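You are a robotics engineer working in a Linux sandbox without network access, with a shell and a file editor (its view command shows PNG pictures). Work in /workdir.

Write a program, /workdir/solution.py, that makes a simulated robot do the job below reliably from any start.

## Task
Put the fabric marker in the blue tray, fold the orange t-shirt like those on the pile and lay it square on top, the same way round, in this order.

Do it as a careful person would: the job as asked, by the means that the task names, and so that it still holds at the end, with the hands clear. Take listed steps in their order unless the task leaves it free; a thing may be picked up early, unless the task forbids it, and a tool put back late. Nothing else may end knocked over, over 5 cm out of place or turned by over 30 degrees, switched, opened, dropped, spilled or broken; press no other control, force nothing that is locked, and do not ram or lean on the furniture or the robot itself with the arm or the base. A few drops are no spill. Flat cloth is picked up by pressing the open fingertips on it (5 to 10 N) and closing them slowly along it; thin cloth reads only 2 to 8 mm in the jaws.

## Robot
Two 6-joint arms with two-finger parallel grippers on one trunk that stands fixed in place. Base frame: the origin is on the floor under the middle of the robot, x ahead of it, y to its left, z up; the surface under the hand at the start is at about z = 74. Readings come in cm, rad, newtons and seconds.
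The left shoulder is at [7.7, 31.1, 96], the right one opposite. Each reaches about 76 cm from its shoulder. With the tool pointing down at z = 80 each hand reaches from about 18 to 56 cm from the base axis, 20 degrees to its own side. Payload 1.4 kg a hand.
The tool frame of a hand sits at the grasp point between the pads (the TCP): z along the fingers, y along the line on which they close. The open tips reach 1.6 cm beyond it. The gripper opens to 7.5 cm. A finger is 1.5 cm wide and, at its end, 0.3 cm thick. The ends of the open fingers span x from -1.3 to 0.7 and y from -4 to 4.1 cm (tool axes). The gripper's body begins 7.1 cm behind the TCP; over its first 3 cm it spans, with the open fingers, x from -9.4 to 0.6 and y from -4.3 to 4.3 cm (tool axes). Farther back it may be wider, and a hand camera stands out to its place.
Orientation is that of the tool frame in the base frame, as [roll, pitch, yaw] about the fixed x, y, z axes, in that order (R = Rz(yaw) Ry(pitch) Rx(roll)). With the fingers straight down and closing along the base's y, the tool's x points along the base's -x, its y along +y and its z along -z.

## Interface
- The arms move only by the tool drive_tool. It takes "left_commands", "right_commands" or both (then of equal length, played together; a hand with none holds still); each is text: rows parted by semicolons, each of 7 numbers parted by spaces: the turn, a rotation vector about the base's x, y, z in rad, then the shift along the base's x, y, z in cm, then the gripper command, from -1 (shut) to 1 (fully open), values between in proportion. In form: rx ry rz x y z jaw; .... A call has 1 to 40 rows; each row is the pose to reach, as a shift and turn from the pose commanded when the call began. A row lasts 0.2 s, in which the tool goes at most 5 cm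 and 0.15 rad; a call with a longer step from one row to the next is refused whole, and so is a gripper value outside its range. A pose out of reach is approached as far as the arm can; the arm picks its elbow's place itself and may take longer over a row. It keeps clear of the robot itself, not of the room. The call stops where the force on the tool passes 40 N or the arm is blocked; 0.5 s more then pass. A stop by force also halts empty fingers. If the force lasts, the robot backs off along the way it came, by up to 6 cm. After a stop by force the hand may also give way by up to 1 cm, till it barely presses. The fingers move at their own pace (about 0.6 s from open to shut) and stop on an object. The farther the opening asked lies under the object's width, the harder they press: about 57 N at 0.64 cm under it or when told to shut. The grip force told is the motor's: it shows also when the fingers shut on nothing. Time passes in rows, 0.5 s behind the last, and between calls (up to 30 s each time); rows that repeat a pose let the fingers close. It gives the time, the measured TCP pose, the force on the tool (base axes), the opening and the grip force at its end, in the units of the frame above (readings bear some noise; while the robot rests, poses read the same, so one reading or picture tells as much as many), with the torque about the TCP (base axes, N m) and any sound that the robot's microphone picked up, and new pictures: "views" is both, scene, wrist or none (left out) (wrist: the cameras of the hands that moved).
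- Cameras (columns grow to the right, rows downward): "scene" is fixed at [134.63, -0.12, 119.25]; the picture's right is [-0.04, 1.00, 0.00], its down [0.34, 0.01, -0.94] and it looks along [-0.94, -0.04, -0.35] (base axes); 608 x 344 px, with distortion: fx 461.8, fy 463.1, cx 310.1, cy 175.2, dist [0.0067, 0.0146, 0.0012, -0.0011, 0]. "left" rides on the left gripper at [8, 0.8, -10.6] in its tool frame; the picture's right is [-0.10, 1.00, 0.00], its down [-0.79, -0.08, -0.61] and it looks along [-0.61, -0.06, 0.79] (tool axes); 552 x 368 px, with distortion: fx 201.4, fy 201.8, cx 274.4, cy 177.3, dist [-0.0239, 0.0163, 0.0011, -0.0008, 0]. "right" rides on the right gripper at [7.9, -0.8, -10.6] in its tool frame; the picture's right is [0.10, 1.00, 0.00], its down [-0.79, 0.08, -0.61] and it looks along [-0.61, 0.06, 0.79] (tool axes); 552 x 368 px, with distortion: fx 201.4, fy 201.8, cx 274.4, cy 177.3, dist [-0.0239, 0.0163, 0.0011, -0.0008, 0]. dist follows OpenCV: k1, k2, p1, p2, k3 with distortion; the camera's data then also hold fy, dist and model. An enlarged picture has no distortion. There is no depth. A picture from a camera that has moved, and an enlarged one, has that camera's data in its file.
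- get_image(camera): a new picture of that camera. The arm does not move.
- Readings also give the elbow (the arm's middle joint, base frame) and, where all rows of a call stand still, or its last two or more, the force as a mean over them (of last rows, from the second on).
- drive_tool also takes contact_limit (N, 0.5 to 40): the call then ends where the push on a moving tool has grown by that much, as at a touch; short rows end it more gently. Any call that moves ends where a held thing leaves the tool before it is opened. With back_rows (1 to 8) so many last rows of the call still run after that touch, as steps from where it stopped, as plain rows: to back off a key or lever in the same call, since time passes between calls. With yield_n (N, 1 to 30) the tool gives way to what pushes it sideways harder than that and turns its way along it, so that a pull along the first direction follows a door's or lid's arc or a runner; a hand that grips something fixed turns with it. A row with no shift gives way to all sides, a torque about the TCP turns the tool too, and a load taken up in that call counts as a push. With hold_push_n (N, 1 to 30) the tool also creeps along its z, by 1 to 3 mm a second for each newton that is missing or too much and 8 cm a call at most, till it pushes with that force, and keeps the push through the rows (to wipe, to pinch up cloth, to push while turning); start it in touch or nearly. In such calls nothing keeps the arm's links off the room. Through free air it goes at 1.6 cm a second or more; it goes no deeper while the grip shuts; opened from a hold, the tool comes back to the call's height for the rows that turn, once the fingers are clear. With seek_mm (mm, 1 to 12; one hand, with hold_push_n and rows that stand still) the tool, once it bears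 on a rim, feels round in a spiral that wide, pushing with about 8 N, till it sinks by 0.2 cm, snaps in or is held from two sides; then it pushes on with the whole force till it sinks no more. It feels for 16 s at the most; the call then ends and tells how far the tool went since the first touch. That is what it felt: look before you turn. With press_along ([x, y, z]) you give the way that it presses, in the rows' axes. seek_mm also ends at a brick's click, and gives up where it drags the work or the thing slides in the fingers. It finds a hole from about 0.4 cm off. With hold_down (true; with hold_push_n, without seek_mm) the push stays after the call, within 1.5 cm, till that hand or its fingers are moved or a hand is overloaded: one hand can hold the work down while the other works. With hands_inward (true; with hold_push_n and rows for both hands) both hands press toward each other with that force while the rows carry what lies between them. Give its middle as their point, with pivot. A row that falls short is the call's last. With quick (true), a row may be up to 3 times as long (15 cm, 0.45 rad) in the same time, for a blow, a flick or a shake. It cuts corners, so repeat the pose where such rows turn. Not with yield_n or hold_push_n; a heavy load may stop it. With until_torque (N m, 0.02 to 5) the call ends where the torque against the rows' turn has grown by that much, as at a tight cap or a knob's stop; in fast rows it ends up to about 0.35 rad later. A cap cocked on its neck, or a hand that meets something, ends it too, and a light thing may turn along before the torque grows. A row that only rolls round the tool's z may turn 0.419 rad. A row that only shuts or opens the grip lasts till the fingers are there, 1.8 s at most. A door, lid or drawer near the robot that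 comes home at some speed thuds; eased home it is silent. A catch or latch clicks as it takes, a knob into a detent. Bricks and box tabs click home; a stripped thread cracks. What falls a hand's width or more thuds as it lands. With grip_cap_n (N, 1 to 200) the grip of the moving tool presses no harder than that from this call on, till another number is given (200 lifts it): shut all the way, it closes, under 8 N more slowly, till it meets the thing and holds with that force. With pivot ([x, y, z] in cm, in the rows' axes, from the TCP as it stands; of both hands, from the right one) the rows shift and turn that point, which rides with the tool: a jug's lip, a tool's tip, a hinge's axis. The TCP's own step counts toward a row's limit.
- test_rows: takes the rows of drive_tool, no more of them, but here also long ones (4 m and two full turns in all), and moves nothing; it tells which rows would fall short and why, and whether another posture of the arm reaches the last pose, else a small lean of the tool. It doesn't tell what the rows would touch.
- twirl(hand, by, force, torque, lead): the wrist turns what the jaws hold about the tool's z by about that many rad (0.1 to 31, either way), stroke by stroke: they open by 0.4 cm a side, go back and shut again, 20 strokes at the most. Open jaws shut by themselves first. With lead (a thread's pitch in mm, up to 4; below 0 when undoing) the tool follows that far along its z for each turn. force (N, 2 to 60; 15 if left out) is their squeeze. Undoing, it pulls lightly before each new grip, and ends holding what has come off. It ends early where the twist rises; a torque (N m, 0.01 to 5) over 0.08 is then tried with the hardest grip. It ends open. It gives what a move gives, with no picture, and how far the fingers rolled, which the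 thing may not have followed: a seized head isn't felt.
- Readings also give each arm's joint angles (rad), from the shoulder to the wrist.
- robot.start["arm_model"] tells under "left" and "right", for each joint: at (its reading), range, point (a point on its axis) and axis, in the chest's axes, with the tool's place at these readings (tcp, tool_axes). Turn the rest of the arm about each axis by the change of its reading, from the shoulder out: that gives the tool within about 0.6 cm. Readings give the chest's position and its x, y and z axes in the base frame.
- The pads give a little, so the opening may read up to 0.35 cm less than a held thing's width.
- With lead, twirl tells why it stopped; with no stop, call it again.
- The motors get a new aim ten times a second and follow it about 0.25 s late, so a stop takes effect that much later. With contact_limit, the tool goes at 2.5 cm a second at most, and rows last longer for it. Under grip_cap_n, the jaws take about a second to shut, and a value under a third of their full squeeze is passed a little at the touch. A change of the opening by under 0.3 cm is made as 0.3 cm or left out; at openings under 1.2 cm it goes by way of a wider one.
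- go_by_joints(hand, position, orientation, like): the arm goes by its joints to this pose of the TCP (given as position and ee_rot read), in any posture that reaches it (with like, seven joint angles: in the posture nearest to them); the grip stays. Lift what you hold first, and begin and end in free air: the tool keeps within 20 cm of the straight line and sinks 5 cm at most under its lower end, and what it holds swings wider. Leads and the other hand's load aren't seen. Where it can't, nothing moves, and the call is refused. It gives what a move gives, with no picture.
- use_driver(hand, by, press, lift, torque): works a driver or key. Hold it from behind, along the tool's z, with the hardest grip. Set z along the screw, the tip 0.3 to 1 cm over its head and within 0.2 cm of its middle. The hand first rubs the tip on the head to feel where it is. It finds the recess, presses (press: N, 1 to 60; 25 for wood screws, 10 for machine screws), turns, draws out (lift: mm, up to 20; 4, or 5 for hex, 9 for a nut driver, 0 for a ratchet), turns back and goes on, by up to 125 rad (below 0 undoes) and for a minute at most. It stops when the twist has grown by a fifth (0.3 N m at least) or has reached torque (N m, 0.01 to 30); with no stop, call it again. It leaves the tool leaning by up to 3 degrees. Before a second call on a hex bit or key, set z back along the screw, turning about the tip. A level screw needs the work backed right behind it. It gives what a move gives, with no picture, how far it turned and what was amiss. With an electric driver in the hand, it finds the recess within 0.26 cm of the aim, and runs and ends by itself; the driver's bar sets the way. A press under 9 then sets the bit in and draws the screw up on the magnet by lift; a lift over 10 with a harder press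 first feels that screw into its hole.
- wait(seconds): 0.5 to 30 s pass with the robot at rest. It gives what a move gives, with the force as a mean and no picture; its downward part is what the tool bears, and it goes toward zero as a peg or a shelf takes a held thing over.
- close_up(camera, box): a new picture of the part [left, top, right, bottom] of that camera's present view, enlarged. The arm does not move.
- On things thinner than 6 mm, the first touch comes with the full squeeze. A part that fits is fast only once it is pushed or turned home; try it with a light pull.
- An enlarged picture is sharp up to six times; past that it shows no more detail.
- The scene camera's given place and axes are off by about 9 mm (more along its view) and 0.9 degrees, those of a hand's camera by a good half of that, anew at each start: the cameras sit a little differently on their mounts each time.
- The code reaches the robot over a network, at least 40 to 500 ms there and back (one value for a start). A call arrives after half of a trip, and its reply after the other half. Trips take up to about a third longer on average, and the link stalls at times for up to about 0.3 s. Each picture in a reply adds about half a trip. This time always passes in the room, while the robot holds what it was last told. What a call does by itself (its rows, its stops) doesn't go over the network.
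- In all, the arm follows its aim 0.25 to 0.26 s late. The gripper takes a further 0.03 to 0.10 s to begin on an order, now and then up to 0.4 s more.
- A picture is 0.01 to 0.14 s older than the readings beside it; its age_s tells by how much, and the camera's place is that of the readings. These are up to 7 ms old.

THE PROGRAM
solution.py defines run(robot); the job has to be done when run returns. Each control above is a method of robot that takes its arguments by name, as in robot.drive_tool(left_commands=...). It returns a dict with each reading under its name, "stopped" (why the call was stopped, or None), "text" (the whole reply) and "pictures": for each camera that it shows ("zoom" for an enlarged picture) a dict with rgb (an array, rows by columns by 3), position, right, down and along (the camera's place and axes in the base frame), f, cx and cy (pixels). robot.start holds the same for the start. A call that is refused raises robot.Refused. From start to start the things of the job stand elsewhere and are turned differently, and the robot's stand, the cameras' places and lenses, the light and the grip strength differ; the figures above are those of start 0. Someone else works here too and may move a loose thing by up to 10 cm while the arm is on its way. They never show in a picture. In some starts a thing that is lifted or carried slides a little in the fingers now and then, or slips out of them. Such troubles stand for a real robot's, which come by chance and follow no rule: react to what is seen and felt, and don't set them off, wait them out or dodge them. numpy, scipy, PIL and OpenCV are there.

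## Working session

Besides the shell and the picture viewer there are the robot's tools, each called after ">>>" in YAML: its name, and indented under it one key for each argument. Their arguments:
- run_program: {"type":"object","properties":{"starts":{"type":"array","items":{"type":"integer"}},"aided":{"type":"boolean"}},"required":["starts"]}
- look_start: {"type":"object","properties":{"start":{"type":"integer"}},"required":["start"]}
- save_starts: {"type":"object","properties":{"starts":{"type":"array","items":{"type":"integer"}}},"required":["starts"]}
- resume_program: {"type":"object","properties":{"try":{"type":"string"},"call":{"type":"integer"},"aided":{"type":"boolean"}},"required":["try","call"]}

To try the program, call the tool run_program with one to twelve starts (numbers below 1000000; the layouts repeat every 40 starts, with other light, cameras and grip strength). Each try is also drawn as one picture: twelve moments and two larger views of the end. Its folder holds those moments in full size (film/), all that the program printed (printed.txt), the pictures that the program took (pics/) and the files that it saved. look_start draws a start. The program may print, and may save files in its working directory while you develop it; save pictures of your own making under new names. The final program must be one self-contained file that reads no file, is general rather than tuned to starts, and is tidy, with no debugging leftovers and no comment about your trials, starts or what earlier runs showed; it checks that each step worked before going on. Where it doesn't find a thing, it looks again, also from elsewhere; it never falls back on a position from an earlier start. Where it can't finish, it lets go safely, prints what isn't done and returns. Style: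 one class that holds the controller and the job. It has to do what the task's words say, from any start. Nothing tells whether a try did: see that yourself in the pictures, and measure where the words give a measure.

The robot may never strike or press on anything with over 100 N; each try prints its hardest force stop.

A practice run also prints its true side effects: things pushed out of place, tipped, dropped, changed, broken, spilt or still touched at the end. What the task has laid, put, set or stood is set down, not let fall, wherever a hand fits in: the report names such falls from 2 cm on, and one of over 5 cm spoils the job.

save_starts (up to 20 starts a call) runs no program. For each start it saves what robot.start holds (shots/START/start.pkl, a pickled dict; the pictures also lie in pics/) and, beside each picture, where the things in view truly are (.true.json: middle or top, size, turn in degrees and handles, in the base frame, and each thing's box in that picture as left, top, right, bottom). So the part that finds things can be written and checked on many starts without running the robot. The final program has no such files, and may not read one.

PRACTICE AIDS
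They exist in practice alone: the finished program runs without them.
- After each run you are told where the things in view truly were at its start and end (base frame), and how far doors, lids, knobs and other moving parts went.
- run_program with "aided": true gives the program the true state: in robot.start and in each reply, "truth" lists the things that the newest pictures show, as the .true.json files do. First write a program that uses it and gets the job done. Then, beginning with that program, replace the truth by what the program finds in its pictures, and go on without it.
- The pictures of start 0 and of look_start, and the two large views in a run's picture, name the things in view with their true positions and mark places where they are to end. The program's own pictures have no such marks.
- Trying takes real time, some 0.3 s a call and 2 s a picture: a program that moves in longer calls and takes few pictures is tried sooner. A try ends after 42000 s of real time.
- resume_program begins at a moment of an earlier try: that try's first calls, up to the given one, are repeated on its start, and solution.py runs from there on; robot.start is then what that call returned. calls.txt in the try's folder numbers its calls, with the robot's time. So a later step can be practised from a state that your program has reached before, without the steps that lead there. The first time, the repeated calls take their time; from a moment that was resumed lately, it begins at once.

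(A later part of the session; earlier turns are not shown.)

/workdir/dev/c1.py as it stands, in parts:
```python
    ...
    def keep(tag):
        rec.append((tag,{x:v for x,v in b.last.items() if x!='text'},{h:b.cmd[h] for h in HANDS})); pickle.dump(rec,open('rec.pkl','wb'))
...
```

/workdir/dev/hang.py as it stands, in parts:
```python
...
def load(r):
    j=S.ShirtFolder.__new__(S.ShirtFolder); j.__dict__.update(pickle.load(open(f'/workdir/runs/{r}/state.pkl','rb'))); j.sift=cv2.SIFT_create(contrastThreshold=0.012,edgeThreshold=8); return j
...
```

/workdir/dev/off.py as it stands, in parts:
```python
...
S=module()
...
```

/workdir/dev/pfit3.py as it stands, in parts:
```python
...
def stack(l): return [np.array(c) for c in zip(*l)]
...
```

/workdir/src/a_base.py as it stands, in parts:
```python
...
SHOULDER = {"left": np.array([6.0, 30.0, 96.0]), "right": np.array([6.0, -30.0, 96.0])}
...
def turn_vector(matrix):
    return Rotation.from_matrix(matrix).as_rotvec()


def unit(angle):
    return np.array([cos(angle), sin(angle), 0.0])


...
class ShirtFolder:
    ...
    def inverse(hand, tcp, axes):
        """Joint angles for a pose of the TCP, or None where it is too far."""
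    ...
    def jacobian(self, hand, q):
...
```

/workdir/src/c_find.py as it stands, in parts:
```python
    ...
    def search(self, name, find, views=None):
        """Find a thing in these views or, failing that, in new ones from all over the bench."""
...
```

View /workdir/pics/a.png

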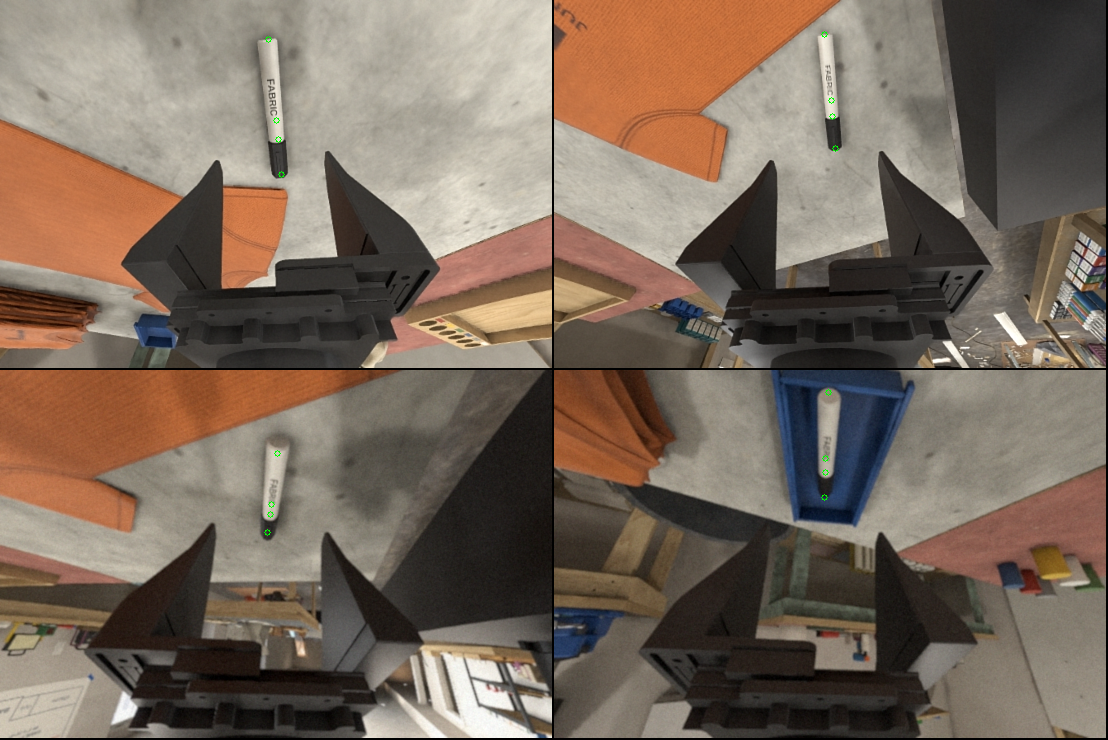

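```bash
cd /workdir/dev && python3 - <<'E'
import glob,re,numpy as np
for d in sorted(glob.glob('/workdir/runs/02[012]*')):
    L=open(d+'/out.txt').read().split('\n'); o=[]
    vec=lambda l:np.array(re.search(r'\[([^\]]*)\]',l)[1].split(),float)
    dv=lambda l:np.array(re.search(r'd\[([^\]]*)\]',l)[1].split(),float)
    last=None
    for i,l in enumerate(L):
        if l.startswith('fold_sides'): break
        if 'sight' in l and (L[i-1].startswith('pick_marker') or L[i-1].startswith('rise') or 'sight' in L[i-1]) and not L[i-1].startswith('tour') and not L[i-2].startswith('tour') and not L[i-2].startswith('rest'): o.append(l.split()[2][0]+':'+l.split()[3])
        if l.startswith('lower'):
            h=l.split('| ')[1][0]
            o.append('(%s dz%+.1f F%s%s)'%(h,dv(l)[2],l.split('Fz')[1].split()[0],' shift%.1f'%np.linalg.norm((vec(l)-last)[:2]) if last is not None and h=='r' and np.linalg.norm((vec(l)-last)[:2])<15 else '')); last=vec(l)
    print(d[-11:].ljust(12),' '.join(o))
E
```

```text
020_start21  l:0.1 (l dz+0.1 F1) (l dz-0.0 F1) l:0.1 r:0.7 (r dz+0.9 F7 shift0.4) (r dz+0.4 F4) r:None
020_start22  l:0.2 (l dz+0.3 F0) (l dz+0.3 F8) l:0.2 r:0.9 r:0.9 (r dz+0.6 F5 shift0.4) (r dz-0.0 F1) r:0.2
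020_start23  l:0.3 (l dz+0.4 F0) (l dz+0.2 F6) l:0.2 r:0.8 (r dz+0.7 F4 shift0.4) (r dz+0.3 F2) r:0.2
020_start26  l:0.2 (l dz-0.0 F0) (l dz+0.1 F5) l:0.2 r:0.7 (r dz+0.6 F5 shift0.3) (r dz+0.1 F2) r:None
020_start27  l:0.2 (l dz+0.3 F6) (l dz+0.4 F8) l:0.1 r:1.0 r:1.0 (r dz+1.0 F6 shift0.2) (r dz+0.3 F5) r:None
020_start28  l:0.3 (l dz-0.2 F1) (l dz-0.0 F0) l:0.1 r:1.1 r:None r:1.2 r:1.2 (r dz+0.6 F3 shift0.8) (r dz-0.1 F0) r:None
020_start29  l:0.1 (l dz+0.1 F0) (l dz+0.1 F3) l:0.1 r:1.3 r:1.3 (r dz+1.1 F7 shift0.6) (r dz+0.4 F2) r:0.3
020_start30  l:0.1 (l dz-0.1 F4) (l dz+0.0 F3) l:0.1 r:0.6 (r dz+0.4 F4 shift0.4) (r dz+0.4 F3) r:0.6
020_start31  l:0.1 (l dz+0.0 F4) (l dz+0.1 F2) l:0.1 r:0.6 (r dz+0.2 F4 shift0.3) (r dz+0.8 F0) r:None
020_start32  l:0.1 (l dz+0.3 F5) (l dz+0.3 F7) l:0.1 r:0.9 (r dz+0.7 F7 shift0.4) (r dz+0.2 F3) r:0.1
020_start33  l:0.1 (l dz+0.1 F4) (l dz+0.2 F7) l:0.1 r:0.6 (r dz+0.2 F3 shift0.3) (r dz-0.1 F2) r:0.1
020_start36  l:0.1 (l dz+0.1 F2) (l dz-0.1 F2) l:0.1 r:1.0 r:1.0 (r dz+0.6 F5 shift0.1) (r dz+0.0 F2) r:0.1
/021_start0  l:0.1 (l dz+0.1 F3) (l dz+0.1 F4) l:0.1 r:1.1 r:1.1 (r dz+0.8 F4 shift0.9) (r dz-0.0 F3) r:0.2
/021_start1  l:0.2 (l dz+0.1 F-0) (l dz+0.0 F0) l:0.3 r:0.7 (r dz+0.6 F5 shift0.9) (r dz+0.2 F3) r:0.1
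/021_start2  l:0.2 (l dz+0.1 F1) (l dz-0.1 F1) l:0.0 r:1.0 r:0.9 (r dz+0.5 F4 shift0.4) (r dz+0.0 F1) r:0.2
/021_start3  l:0.1 (l dz+0.1 F0) (l dz-0.0 F1) l:0.1 r:0.5 (r dz+0.2 F5 shift0.3) (r dz+0.1 F4) r:0.2
021_start34  l:0.1 (l dz-0.1 F0) (l dz+0.1 F3) l:0.1 r:0.8 (r dz+0.5 F6 shift0.6) (r dz+0.2 F1) r:0.9 r:0.9
021_start35  l:None (l dz+0.1 F4) (l dz+0.2 F5) l:0.1 r:0.9 (r dz+0.5 F4 shift0.1) (r dz+0.0 F2) r:0.2
021_start37  l:0.1 (l dz+0.2 F1) l:0.1 l:0.1 (l dz+0.1 F1) (l dz+0.1 F2) l:0.1 r:0.6 (r dz+0.4 F5 shift0.2) (r dz+0.4 F3) r:0.3
/021_start4  l:0.2 (l dz+0.2 F3) (l dz+0.2 F5) l:0.2 r:0.9 (r dz+0.7 F6 shift0.3) (r dz+0.1 F1) r:0.2
/021_start5  l:0.1 (l dz-0.0 F0) (l dz-0.0 F1) l:0.1 r:0.6 (r dz+0.2 F6 shift0.5) (r dz-0.0 F-0) r:0.2
/021_start6  l:0.2 (l dz+0.4 F0) (l dz+0.2 F5) l:0.2 r:1.1 r:1.1 (r dz+0.6 F5 shift0.2) (r dz-0.1 F0) r:0.2
/021_start7  l:None (l dz+0.2 F3) (l dz+0.2 F7) l:0.2 r:0.4 (r dz+0.2 F3 shift0.4) (r dz+0.4 F5) r:None
/021_start8  l:0.1 (l dz+0.1 F6) l:0.3 l:0.1 (l dz+0.1 F3) (l dz+0.2 F3) l:0.1 r:1.0 r:1.0 (r dz+0.7 F5 shift0.3) (r dz-0.2 F1) r:0.3
022_start10  l:0.1 (l dz+0.1 F1) (l dz+0.1 F4) l:0.1 r:1.0 r:1.0 (r dz+0.5 F6 shift0.1) (r dz-0.2 F0) r:0.4
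022_start11  l:0.0 (l dz+0.2 F0) (l dz+0.0 F2) l:0.1 r:1.1 r:1.0 (r dz+0.7 F5 shift0.3) (r dz+0.2 F-0) r:0.3
022_start12  l:0.1 (l dz+0.2 F3) (l dz+0.2 F6) l:0.1 r:1.1 r:1.1 (r dz+1.0 F6 shift0.3) (r dz+0.2 F4) r:0.2
022_start13  l:0.1 (l dz+0.0 F1) (l dz+0.1 F5) l:0.1 r:1.1 r:1.1 (r dz+0.8 F6 shift0.0) (r dz+0.2 F2) r:0.4
022_start14  l:0.0 (l dz+0.0 F1) (l dz+0.0 F3) l:0.1 r:None (r dz+1.1 F5 shift2.4) (r dz+1.1 F7) r:None
022_start15  l:0.0 (l dz+0.1 F0) (l dz-0.1 F2) l:0.1 r:0.6 (r dz+0.3 F5 shift0.1) (r dz+0.1 F2) r:0.3
022_start16  l:0.1 (l dz-0.1 F1) (l dz+0.1 F4) l:0.0 r:0.8 (r dz+0.8 F6 shift0.3) (r dz+0.4 F4) r:None
022_start17  l:0.6 (l dz+0.3 F0) (l dz+0.2 F8) l:0.2 r:0.7 (r dz+0.5 F4 shift0.9) (r dz+0.3 F4) r:0.1
022_start18  l:0.2 (l dz+0.2 F3) (l dz+0.3 F5) l:0.2 r:0.5 (r dz+0.2 F4 shift0.2) (r dz+0.0 F1) r:0.4
022_start19  l:0.2 (l dz+0.2 F0) (l dz+0.1 F1) l:0.1 r:0.9 (r dz+0.4 F4 shift0.3) (r dz-0.0 F1) r:0.3
022_start20  l:0.1 (l dz+0.0 F1) (l dz+0.1 F5) l:0.0 r:1.0 r:1.0 (r dz+0.3 F4 shift0.4) (r dz-0.2 F0) r:0.2
/022_start9  l:0.2 (l dz+0.1 F1) (l dz+0.1 F7) l:0.1 r:1.1 r:1.1 (r dz+0.8 F5 shift0.2) (r dz-0.1 F3) r:None
```

```bash
cd /workdir/dev && cat > sag.py <<'E'
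from hang import *
import glob,os
D=[]
for d in sorted(glob.glob('/workdir/runs/02[012]*')):
    j=load(os.path.basename(d))
    for h in S.HANDS:
        rows=[]
        for v in j.keep['survey']+j.keep['looks']:
            if v['camera']!=h or ('surprise' not in v and not any(v is w for w in j.keep['survey'])): continue
            A=v['axes']@v['mount'][1].T; rot=S.turn_vector(A@v['tool'].T)
            e=np.r_[v['place']-A@(v['mount'][0]+j.mount_shift[h])-v['tcp'],rot]
            rows.append((j.inverse(h,v['tcp'],v['tool']),e,v['terms'],v['tcp'],'surprise' in v))
        D.append((d[-11:],h,[r for r in rows if r[0] is not None]))
pickle.dump(D,open('sag.pkl','wb'))
E
python3 sag.py; cat > sag2.py <<'E'
from off import *
D=pickle.load(open('sag.pkl','rb')); J=S.ShirtFolder.__new__(S.ShirtFolder); N=S.ShirtFolder.POSE_NOISE
def feats(h,q,tcp):
    Jq=J.jacobian(h,q); up=np.pi/2-q[1]; fo=up-q[2]; e=S.UPPER_ARM*np.cos(up); w=S.FOREARM*np.cos(fo+S.ELBOW_SET); t=np.hypot(*(tcp-S.SHOULDER[h])[:2])-2-e-w
    out=e+w+t; Z=np.array([0,0,1.,0,0,0]); R=np.r_[S.unit(q[0]),0,0,0]
    return dict(s_e=Jq[:,1]*e/1000,s_w=Jq[:,1]*w/1000,s_t=Jq[:,1]*t/1000,e_w=Jq[:,2]*w/1000,e_t=Jq[:,2]*t/1000,w_t=Jq[:,3]*t/1000,
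        s_o=Jq[:,1]*out/1000,s_ew=Jq[:,1]*(e+w)/1000,z2=Z*(out/50)**2,z4=Z*(out/50)**4,r2=R*(out/50)**2,s1=Jq[:,1]*.01,e1=Jq[:,2]*.01,w1=Jq[:,3]*.01,z=Z)
P=[]
for n,h,rows in D:
    T=np.vstack([r[2] for r in rows]); C=T@T.T+np.diag(np.tile(N**2,len(rows))); W=np.linalg.inv(np.linalg.cholesky(C))
    F=[feats(h,r[0],r[3]) for r in rows]; P.append((W@np.concatenate([r[1] for r in rows]),{k:W@np.concatenate([f[k] for f in F]) for k in F[0]},h))
y=np.concatenate([p[0] for p in P]); print(len(y),'base',y@y)
def fit(keys,hh=None):
    Q=[p for p in P if hh in(None,p[2])]; y=np.concatenate([p[0] for p in Q]); X=np.stack([np.concatenate([p[1][k] for p in Q]) for k in keys],1); b=np.linalg.lstsq(X,y,rcond=None)[0]; print(keys,hh,b,'%.0f of %.0f'%(((y-X@b)**2).sum(),y@y)); return b
if __name__=='__main__':
  for k in P[0][1]: fit([k])
  for ks in (['s_e','s_w','s_t'],['s_e','s_w','s_t','e_w','e_t','w_t'],['s_ew','e_w'],['s_ew','e_w','s1','e1','w1'],['z2','z'],['z4','z'],['z4','r2','z'],['s_o','e_w','w_t'],list(P[0][1])): fit(ks)
  fit(['s_ew','e_w'],'left'); fit(['s_ew','e_w'],'right')
E
python3 sag2.py
```

```text
4530 base 4078.151496313681
['s_e'] None [0.38] 3353 of 4078
['s_w'] None [0.13] 4067 of 4078
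['s_t'] None [0.78] 3290 of 4078
['e_w'] None [-0.1] 4075 of 4078
['e_t'] None [0.95] 3233 of 4078
['w_t'] None [1.] 3475 of 4078
['s_o'] None [0.27] 3264 of 4078
['s_ew'] None [0.3] 3493 of 4078
['z2'] None [-0.4] 3668 of 4078
['z4'] None [-0.31] 3608 of 4078
['r2'] None [-0.19] 3917 of 4078
['s1'] None [0.47] 4056 of 4078
['e1'] None [-0.1] 4078 of 4078
['w1'] None [0.48] 4078 of 4078
['z'] None [0.02] 4078 of 4078
['s_e', 's_w', 's_t'] None [ 0.26 -0.23  0.54] 3054 of 4078
['s_e', 's_w', 's_t', 'e_w', 'e_t', 'w_t'] None [ 0.26 -0.24  0.34  0.09  0.01  0.53] 2922 of 4078
['s_ew', 'e_w'] None [0.3 0. ] 3493 of 4078
['s_ew', 'e_w', 's1', 'e1', 'w1'] None [ 0.43 -0.1  -1.73  0.58  0.67] 3314 of 4078
['z2', 'z'] None [-0.41  0.08] 3666 of 4078
['z4', 'z'] None [-0.31 -0.  ] 3608 of 4078
['z4', 'r2', 'z'] None [-0.33 -0.22  0.12] 3397 of 4078
['s_o', 'e_w', 'w_t'] None [ 0.21 -0.06  0.65] 3050 of 4078
['s_e', 's_w', 's_t', 'e_w', 'e_t', 'w_t', 's_o', 's_ew', 'z2', 'z4', 'r2', 's1', 'e1', 'w1', 'z'] None [ 0.82 -1.36  0.43  1.44 -0.39  0.92 -0.11 -0.54  0.26 -0.39 -0.11  4.55 -2.73  0.17  0.24] 2790 of 4078
['s_ew', 'e_w'] left [0.19 0.21] 1275 of 1392
['s_ew', 'e_w'] right [ 0.4  -0.06] 2135 of 2686
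```

```bash
cd /workdir; ls; ls dev src runs; wc -l src/*.py; cat dev/build.sh dev/var.py
```

```text
dev
out.txt
pics
runs
shots
solution.py
src
start0
dev:
arms.npy
ba.py
ba2.py
ba3.py
body.npy
build.sh
c1.py
d_log.py
d_survey.py
dry.py
e1.py
e10.py
e2.py
e3.py
e4.py
e5.py
e6.py
e7.py
e8.py
e9.py
ed.py
errs.pkl
errs.py
fake.py
fit.py
h1.py
hang.py
hem.py
k.py
keys.py
kin2.py
lib.py
m1.py
m10.py
m11.py
m12.py
m13.py
m2.py
m3.py
m4.py
m5.py
m6.py
m7.py
m8.py
m9.py
off.py
p7.py
pfit.py
pfit2.py
pfit3.py
probe.py
sag.pkl
sag.py
sag2.py
sheet.py
side.py
st.py
t1.py
t_find.py
tab.py
tips.py
tipview.py
top.py
tops.py
var.py

runs:
002_start1
004_start0
005_start0
006_start0
006_start1
007_start0
007_start18
007_start4
007_start7
008_start11
009_start0
009_start18
009_start4
009_start7
010_start0
010_start1
010_start2
011_start0
012_start1
012_start10
012_start12
012_start19
012_start24
012_start25
012_start38
012_start9
013_start1
013_start16
013_start24
013_start25
013_start38
014_start40
014_start43
014_start46
014_start49
014_start52
014_start55
014_start58
014_start61
014_start64
014_start67
014_start70
014_start73
015_start0
015_start1
015_start10
015_start11
015_start2
015_start3
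015_start4
015_start5
015_start6
015_start7
015_start8
015_start9
016_start0
016_start1
016_start10
016_start11
016_start2
016_start3
016_start4
016_start5
016_start6
016_start7
016_start8
016_start9
017_start0
018_start0
018_start1
019_start0
019_start12
019_start13
019_start14
019_start15
019_start16
019_start17
019_start18
019_start19
019_start20
019_start7
019_start8
020_start21
020_start22
020_start23
020_start26
020_start27
020_start28
020_start29
020_start30
020_start31
020_start32
020_start33
020_start36
021_start0
021_start1
021_start2
021_start3
021_start34
021_start35
021_start37
021_start4
021_start5
021_start6
021_start7
021_start8
022_start10
022_start11
022_start12
022_start13
022_start14
022_start15
022_start16
022_start17
022_start18
022_start19
022_start20
022_start9

src:
a_base.py
b_see.py
c_find.py
d_marker.py
e_fold.py
f_run.py
  343 src/a_base.py
  297 src/b_see.py
  231 src/c_find.py
  178 src/d_marker.py
  204 src/e_fold.py
   44 src/f_run.py
 1297 total
#!/bin/bash
cd /workdir; (cat src/*.py dev/d_log.py; head -4 dev/keys.py; cat dev/var.py) > solution.py; python3 -c "import ast;ast.parse(open('solution.py').read())"
VAR={k:[dict(),dict(drag=5.5,start=2.5),dict(taut=1.7,hemlow=1.6),dict(w2=5.6,bulge2=2.5,hemlow=1.6)][k%4] for k in range(40)}
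```

```bash
cd /workdir; cat src/a_base.py
```

```text
"""Puts the fabric marker in the blue tray, then folds the t-shirt onto the pile.

Lengths are in cm, angles in rad. A hand's pose is the point between its fingertips and
the tool's axes, both in the frame of a map of the table that is made at the start.
"""
import re
from math import acos, asin, atan2, cos, hypot, pi, sin

import cv2
import numpy as np
from scipy import ndimage
from scipy.spatial.transform import Rotation

HANDS = ("left", "right")
SIDE = {"left": 1, "right": -1}
UP = np.array([0.0, 0.0, 1.0])
DOWN = np.diag([-1.0, 1.0, -1.0])

TABLE = 74.0                            # height of the table top
BENCH = (16.0, 76.0, -54.0, 52.0)       # the part of it in use: x from, to, y from, to
CELLS = 4.0                             # cells per cm in which things are outlined
CLOTH = 0.45                            # thickness of a garment lying flat
MARKER_LENGTH, MARKER_RADIUS, MARKER_CAP = 13.6, 0.85, 4.7
PILE_FRINGE = 0.5                       # how far the pile's layers reach beyond the outline of its top
TRAY_FLOOR, TRAY_RIM = 0.4, 3.0         # heights over the table

SHOULDER = {"left": np.array([6.0, 30.0, 96.0]), "right": np.array([6.0, -30.0, 96.0])}
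UPPER_ARM, FOREARM, ELBOW_SET, WRIST = 26.4, 25.224, 0.2402, 7.4
WRIST_TO_TCP = np.array([4.4, 0.0, 16.63])
TCP_TO_TIP = 1.6
WRIST_RANGE = 1.96
OPEN = 7.5
STIFFNESS = np.array([8000.0, 8000.0, 8000.0, 1000.0, 1000.0, 1000.0])     # N cm / rad
FRICTION_LAG = np.radians([0.28, 0.7, 0.7, 0.5, 0.5, 0.35])


def turn(vector):
    return cv2.Rodrigues(np.asarray(vector, float))[0]


def turn_vector(matrix):
    return Rotation.from_matrix(matrix).as_rotvec()


def unit(angle):
    return np.array([cos(angle), sin(angle), 0.0])


def wrap(angle, period=2 * pi):
    return (angle + period / 2) % period - period / 2


def tool(yaw, pitch=0.0):
    """Axes of a hand that points down, faces along yaw and has its fingers pitched forward."""
    return turn(UP * yaw) @ turn([0, -pitch, 0]) @ DOWN


def eased(count):
    """Fractions of a way, one for each row, that start and end gently."""
    t = (np.arange(count) + 0.5) / count
    speed = np.minimum(1, np.minimum(t, 1 - t) / min(0.5, 2.5 / count))
    return np.cumsum(speed) / speed.sum()


def around(point, radius):
    return point[0] - radius, point[0] + radius, point[1] - radius, point[1] + radius


def is_orange(tint):
    return (tint[..., 0] > 1.7 * tint[..., 2]) & (tint[..., 0] > 1.25 * tint[..., 1])


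def is_blue(tint):
    return tint[..., 2] > 1.7 * tint[..., 0]


class Failed(Exception):
    """A step cannot be finished."""


class ShirtFolder:
    def __init__(self, robot):
        self.robot = robot
        self.last = robot.start
        self.sift = cv2.SIFT_create(contrastThreshold=0.012, edgeThreshold=8)
        self.map_views = []
        self.scene_pose = self.shirt = self.pile = None
        self.finger_mask, self.table_colour = {}, {}
        self.mount_shift = {hand: np.zeros(3) for hand in HANDS}
        self.arm_error = {hand: np.zeros(15) for hand in HANDS}
        self.sightings = {hand: [] for hand in HANDS}
        self.commanded, self.goal, self.joints, self.drag, self.trim = {}, {}, {}, {}, {}
        self.not_reached = {}
        for hand in HANDS:
            self.take_over(hand, self.last[hand + "_grip_width"])

    # ---------------------------------------------------------------- kinematics

    @staticmethod
    def inverse(hand, tcp, axes):
        """Joint angles for a pose of the TCP, or None where it is too far."""
        x, y, z = tcp - axes @ WRIST_TO_TCP - SHOULDER[hand]
        heading = atan2(y, x)
        local = turn(-UP * heading) @ axes
        pitch = atan2(local[0, 2], -local[2, 2])
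        out, high = hypot(x, y) - 2 - WRIST * sin(pitch), z + WRIST * cos(pitch)
        span = hypot(out, high)
        if not 2 < span < UPPER_ARM + FOREARM:
            return None
        upper = atan2(high, out) + acos((UPPER_ARM ** 2 + span ** 2 - FOREARM ** 2) / (2 * UPPER_ARM * span))
        fore = atan2(high - UPPER_ARM * sin(upper), out - UPPER_ARM * cos(upper)) - ELBOW_SET
        roll = asin(np.clip(local[1, 2], -1, 1))
        rest = (turn([0, -pitch, 0]) @ turn([roll, 0, 0]) @ DOWN).T @ local
        return np.array([heading, pi / 2 - upper, upper - fore, pi / 2 + fore - pitch, roll,
                         atan2(rest[1, 0], rest[0, 0])])

    @staticmethod
    def forward(hand, q):
        upper = pi / 2 - q[1]
        fore = upper - q[2]
        pitch = pi / 2 + fore - q[3]
        out = 2 + UPPER_ARM * cos(upper) + FOREARM * cos(fore + ELBOW_SET) + WRIST * sin(pitch)
        high = UPPER_ARM * sin(upper) + FOREARM * sin(fore + ELBOW_SET) - WRIST * cos(pitch)
        axes = turn(UP * q[0]) @ turn([0, -pitch, 0]) @ turn([q[4], 0, 0]) @ DOWN @ turn(UP * q[5])
        return SHOULDER[hand] + unit(q[0]) * out + UP * high + axes @ WRIST_TO_TCP, axes

    def jacobian(self, hand, q):
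        tcp, axes = self.forward(hand, q)
        columns = []
        for step in np.eye(6) * 1e-4:
            moved, turned = self.forward(hand, q + step)
            spin = turned @ axes.T
            columns.append([*(moved - tcp), spin[2, 1], spin[0, 2], spin[1, 0]])
        return np.array(columns).T / 1e-4

    def in_reach(self, hand, tip, axes, margin=0.08):
        q = self.inverse(hand, tip - axes[:, 2] * TCP_TO_TIP, axes)
        return q is not None and min(2.05 - q[1], q[2] - 0.4, 3.0 - q[2], 1.53 - abs(q[3]), 1.53 - abs(q[4])) > margin

    @staticmethod
    def leaned(hand, tip, axes, angle):
        """The axes with the fingers leaned away from the shoulder."""
        away = tip - SHOULDER[hand]
        return turn(np.array([away[1], -away[0], 0]) / hypot(*away[:2]) * angle) @ axes

    def lean_needed(self, hand, tip, axes, least=0.0):
        def first(angles):
            return next((a for a in angles if self.in_reach(hand, tip, self.leaned(hand, tip, axes, a))), None)
        rough = first(np.arange(least, 1.6, 0.12))
        if rough is None:
            raise Failed(f"the {hand} hand cannot reach {np.round(tip).tolist()}")
        return rough if rough == least else first(rough - 0.02 * np.arange(5, -1, -1))

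    # ---------------------------------------------------------------- where the hands truly are

    def reading(self, hand):
        return (np.array(self.last[hand + "_position"], float),
                Rotation.from_euler("xyz", self.last[hand + "_ee_rot"]).as_matrix())

    ERROR_SPREAD = np.array([0.008] * 3 + [0.05] * 3 + [0.25] * 3 + [0.006] * 3 + [1.0, 1.0, 0.5])

    def error_terms(self, hand, q):
        """How joint offsets, a shift and a turn of the tool, and a shift of the arm move the TCP."""
        axes = self.forward(hand, q)[1]
        terms = np.zeros((6, 15))
        terms[:, :6] = self.jacobian(hand, q)
        terms[:3, 6:9] = terms[3:, 9:12] = axes
        terms[:3, 12:] = np.eye(3)
        return terms * self.ERROR_SPREAD

    def true_pose(self, hand):
        """The fingertips' place and the tool's axes now."""
        tcp, axes = self.reading(hand)
        error = self.error_terms(hand, self.read_joints(hand)) @ self.arm_error[hand]
        axes = turn(error[3:]) @ axes
        return tcp + error[:3] + axes[:, 2] * TCP_TO_TIP, axes

    def read_joints(self, hand):
        q = self.inverse(hand, *self.reading(hand))
        return self.joints[hand] if q is None else q

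    def motor_pose(self, hand, tip, axes, least_lean=0.0, error=np.zeros(6)):
        """The joint angles to read for a true pose, the lean and the twist that it takes to be in
        reach, and the arm's error there."""
        twist = 0.0
        for _ in range(2 if error.any() else 3):
            read_axes = turn(-error[3:]) @ axes @ turn(UP * twist)
            lean = self.lean_needed(hand, tip - error[:3], read_axes, least_lean)
            read_axes = self.leaned(hand, tip - error[:3], read_axes, lean)
            tcp = tip - error[:3] - read_axes[:, 2] * TCP_TO_TIP
            q = self.inverse(hand, tcp, read_axes)
            for _ in range(3):
                excess = q[5] - np.clip(q[5], -WRIST_RANGE, WRIST_RANGE)
                twisted = self.inverse(hand, tcp, read_axes @ turn(UP * -excess)) if excess else None
                if twisted is not None:
                    q, read_axes, twist = twisted, read_axes @ turn(UP * -excess), twist - excess
            error = self.error_terms(hand, q) @ self.arm_error[hand]
            error[:3] += np.cross(error[3:], read_axes[:, 2] * TCP_TO_TIP)
        return q, lean, twist, error

    def reaches(self, hand, tip, axes):
        """Whether the hand can take this pose as it is."""
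        try:
            q, lean, _, _ = self.motor_pose(hand, tip, axes)
        except Failed:
            return False
        return lean == 0 and abs(q[5]) < WRIST_RANGE - 0.05

    def is_clear(self, hand, tip, axes, push):
        """Whether the robot itself is out of the way when the hand pushes down at this pose."""
        q = self.motor_pose(hand, tip, axes)[0]
        row = (*self.forward(hand, self.pushing(hand, q, push)), self.goal[hand][2])
        return "fall short" not in self.robot.test_rows(**{hand + "_commands": self.as_text(hand, [row])})["text"]

    # ---------------------------------------------------------------- motion

    def shortfalls(self):
        """The hands that fell short in the last call, each with the row's number and the distance."""
        found = {hand: re.search(r"\(row (\d+):.*?short by ([\d.]+)", str(value))
                 for key, value in self.last.items() for hand in HANDS if key.startswith(hand) and "reach" in key}
        return {hand: (int(match[1]), float(match[2])) if match else (1, 99.0) for hand, match in found.items()}

    def last_aim(self, hand, rows):
        """The pose that stays commanded when a call has ended with a row that fell short."""
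        short = self.shortfalls()
        number = min(row for row, _ in short.values())
        before, row = ([(*self.commanded[hand], 0.0)] + rows)[number - 1:number + 1]
        missed = short[hand][1] / (np.linalg.norm(row[0] - before[0]) + 1e-3) if hand in short else 0
        return self.between(before, row, [max(1 - missed, 0.1)])[0][:2]

    def take_over(self, hand, width, aim=None):
        """Plan on from where the hand is."""
        self.commanded[hand] = aim or self.reading(hand)
        self.joints[hand] = self.read_joints(hand)
        self.drag[hand], self.trim[hand] = np.zeros(6), np.zeros(3)
        self.goal[hand] = (*self.true_pose(hand), width)

    def motor_path(self, hand, path, push):
        """TCP commands for a path: leaned where it is far, and with the arm's errors, its
        friction and its give under a downward push allowed for."""
        tips, leans, errors = [], [], [np.zeros(6)]
        for (before, _, _), (tip, axes, _) in zip([self.goal[hand]] + path, path):
            self.trim[hand] = self.trim[hand] * np.exp(-np.linalg.norm(tip - before) / 40)
            tips.append(tip + self.trim[hand])
            _, lean, _, error = self.motor_pose(hand, tips[-1], axes, 0.0, errors[-1])
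            leans.append(lean)
            errors.append(error)
        index = np.arange(len(path))
        leans = (np.array(leans) - 0.06 * abs(index[:, None] - index)).max(axis=1)
        pushes = np.interp(np.linspace(0, 1, len(path)), np.linspace(0, 1, np.size(push)), np.ravel(push))
        commands = []
        for tip, (_, axes, width), lean, error, force in zip(tips, path, leans, errors[1:], pushes):
            q = self.motor_pose(hand, tip, axes, lean, error)[0]
            self.drag[hand] = np.clip(self.drag[hand] + (q - self.joints[hand]) / 0.004, -1, 1)
            self.joints[hand] = q
            commands.append((*self.forward(hand, self.pushing(hand, q + FRICTION_LAG * self.drag[hand], force)), width))
        return commands

    def pushing(self, hand, q, force):
        return q - force * self.jacobian(hand, q)[2] / STIFFNESS if force else q

    @staticmethod
    def between(a, b, parts):
        spin = turn_vector(b[1] @ a[1].T)
        return [(a[0] + (b[0] - a[0]) * t, turn(spin * t) @ a[1], a[2] + (b[2] - a[2]) * t) for t in parts]

    def row_size(self, hand, a, b, step, angle, joint_angle):
        """The way between two poses, in rows of at most this step, turn and turn of a joint."""
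        size = max(np.linalg.norm(b[0] - a[0]) / step, np.linalg.norm(turn_vector(b[1] @ a[1].T)) / angle)
        joints = [self.inverse(hand, *pose[:2]) for pose in (a, b)] if joint_angle else [None]
        return size if any(q is None for q in joints) else max(size, abs(joints[1] - joints[0]).max() / joint_angle)

    def subdivided(self, begin, paths, step, angle, joint_angle=None):
        """The hands' paths in step with each other, in rows within these limits. With a limit for
        the joints, they also start and end gently."""
        length = max(len(path) for path in paths.values())
        rows, now = {hand: [] for hand in paths}, dict(begin)
        for i in range(length):
            then = {hand: path[min(i, len(path) - 1)] for hand, path in paths.items()}
            size = max(self.row_size(hand, now[hand], then[hand], step, angle, joint_angle) for hand in paths)
            count = max(1, int(np.ceil(size - 1e-6)))
            parts = list(range(1, count + 1))
            if joint_angle and size > 0.45:
                parts += [0.35] * (i == 0) + [count - 0.45, count - 0.13] * (i == length - 1)
            for hand in paths:
                rows[hand] += self.between(now[hand], then[hand], np.sort(parts) / count)
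            now = then
        return rows

    def as_text(self, hand, rows):
        tcp, axes = self.commanded[hand]
        return "; ".join(" ".join(f"{v:.4f}" for v in (*turn_vector(r @ axes.T), *(p - tcp),
                                                      np.clip(2 * w / OPEN - 1, -1, 1))) for p, r, w in rows)

    def move(self, step, push, **paths):
        """Take the hands through their waypoints (tip, axes, opening); None keeps a value.
        Tells whether they got there."""
        for hand, path in paths.items():
            filled = [self.goal[hand]]
            for point in path:
                filled.append(tuple(old if new is None else new for old, new in zip(filled[-1], point)))
            paths[hand] = [(np.asarray(tip, float), axes, width) for tip, axes, width in filled[1:]]
        paths = self.subdivided(self.goal, paths, step, 0.13)
        commands = {hand: self.motor_path(hand, path, push) for hand, path in paths.items()}
        begin = {hand: (*self.commanded[hand], self.goal[hand][2]) for hand in paths}
        rows = self.subdivided(begin, commands, 4.95, 0.149, 0.22)
        for first in range(0, len(next(iter(rows.values()))), 40):
            part = {hand: all_rows[first:first + 40] for hand, all_rows in rows.items()}
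            self.last = self.robot.drive_tool(**{hand + "_commands": self.as_text(hand, part[hand]) for hand in part})
            if self.last["stopped"] or self.shortfalls():
                done = int(np.argmin(sum(np.linalg.norm([row[0] for row in paths[hand]] - self.true_pose(hand)[0], axis=1)
                                         for hand in paths)))
                self.not_reached = {hand: path[min(done + 1, len(path) - 1):] for hand, path in paths.items()}
                for hand in paths:
                    aim = None if self.last["stopped"] else self.last_aim(hand, part[hand])
                    self.take_over(hand, paths[hand][done][2], aim)
                return False
            for hand in paths:
                self.commanded[hand] = part[hand][-1][:2]
        for hand in paths:
            self.goal[hand] = paths[hand][-1]
        return True

    def must_move(self, step=4.0, push=0.0, slack=0.0, **paths):
        """As move, but it may end short by the slack. What a stop leaves of the way is tried once
        more, slowly, unless force stopped it."""
        for speed in (step, min(step, 1.5)):
            if self.move(speed, push, **paths):
                return
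            paths = self.not_reached
            if all(np.linalg.norm(path[-1][0] - self.goal[hand][0]) < slack for hand, path in paths.items()):
                return
            if "force" in str(self.last["stopped"]):
                break
        raise Failed(f"an arm did not get through ({self.last['stopped'] or 'it fell short'})")

    def settle(self, *hands):
        """Let the next moves make up for what the soft arms miss of their goals."""
        for hand in hands:
            self.trim[hand] = self.trim[hand] + np.clip(self.goal[hand][0] - self.true_pose(hand)[0], -1.5, 1.5)

    def opening(self, hand):
        return self.last[hand + "_grip_width"]
```

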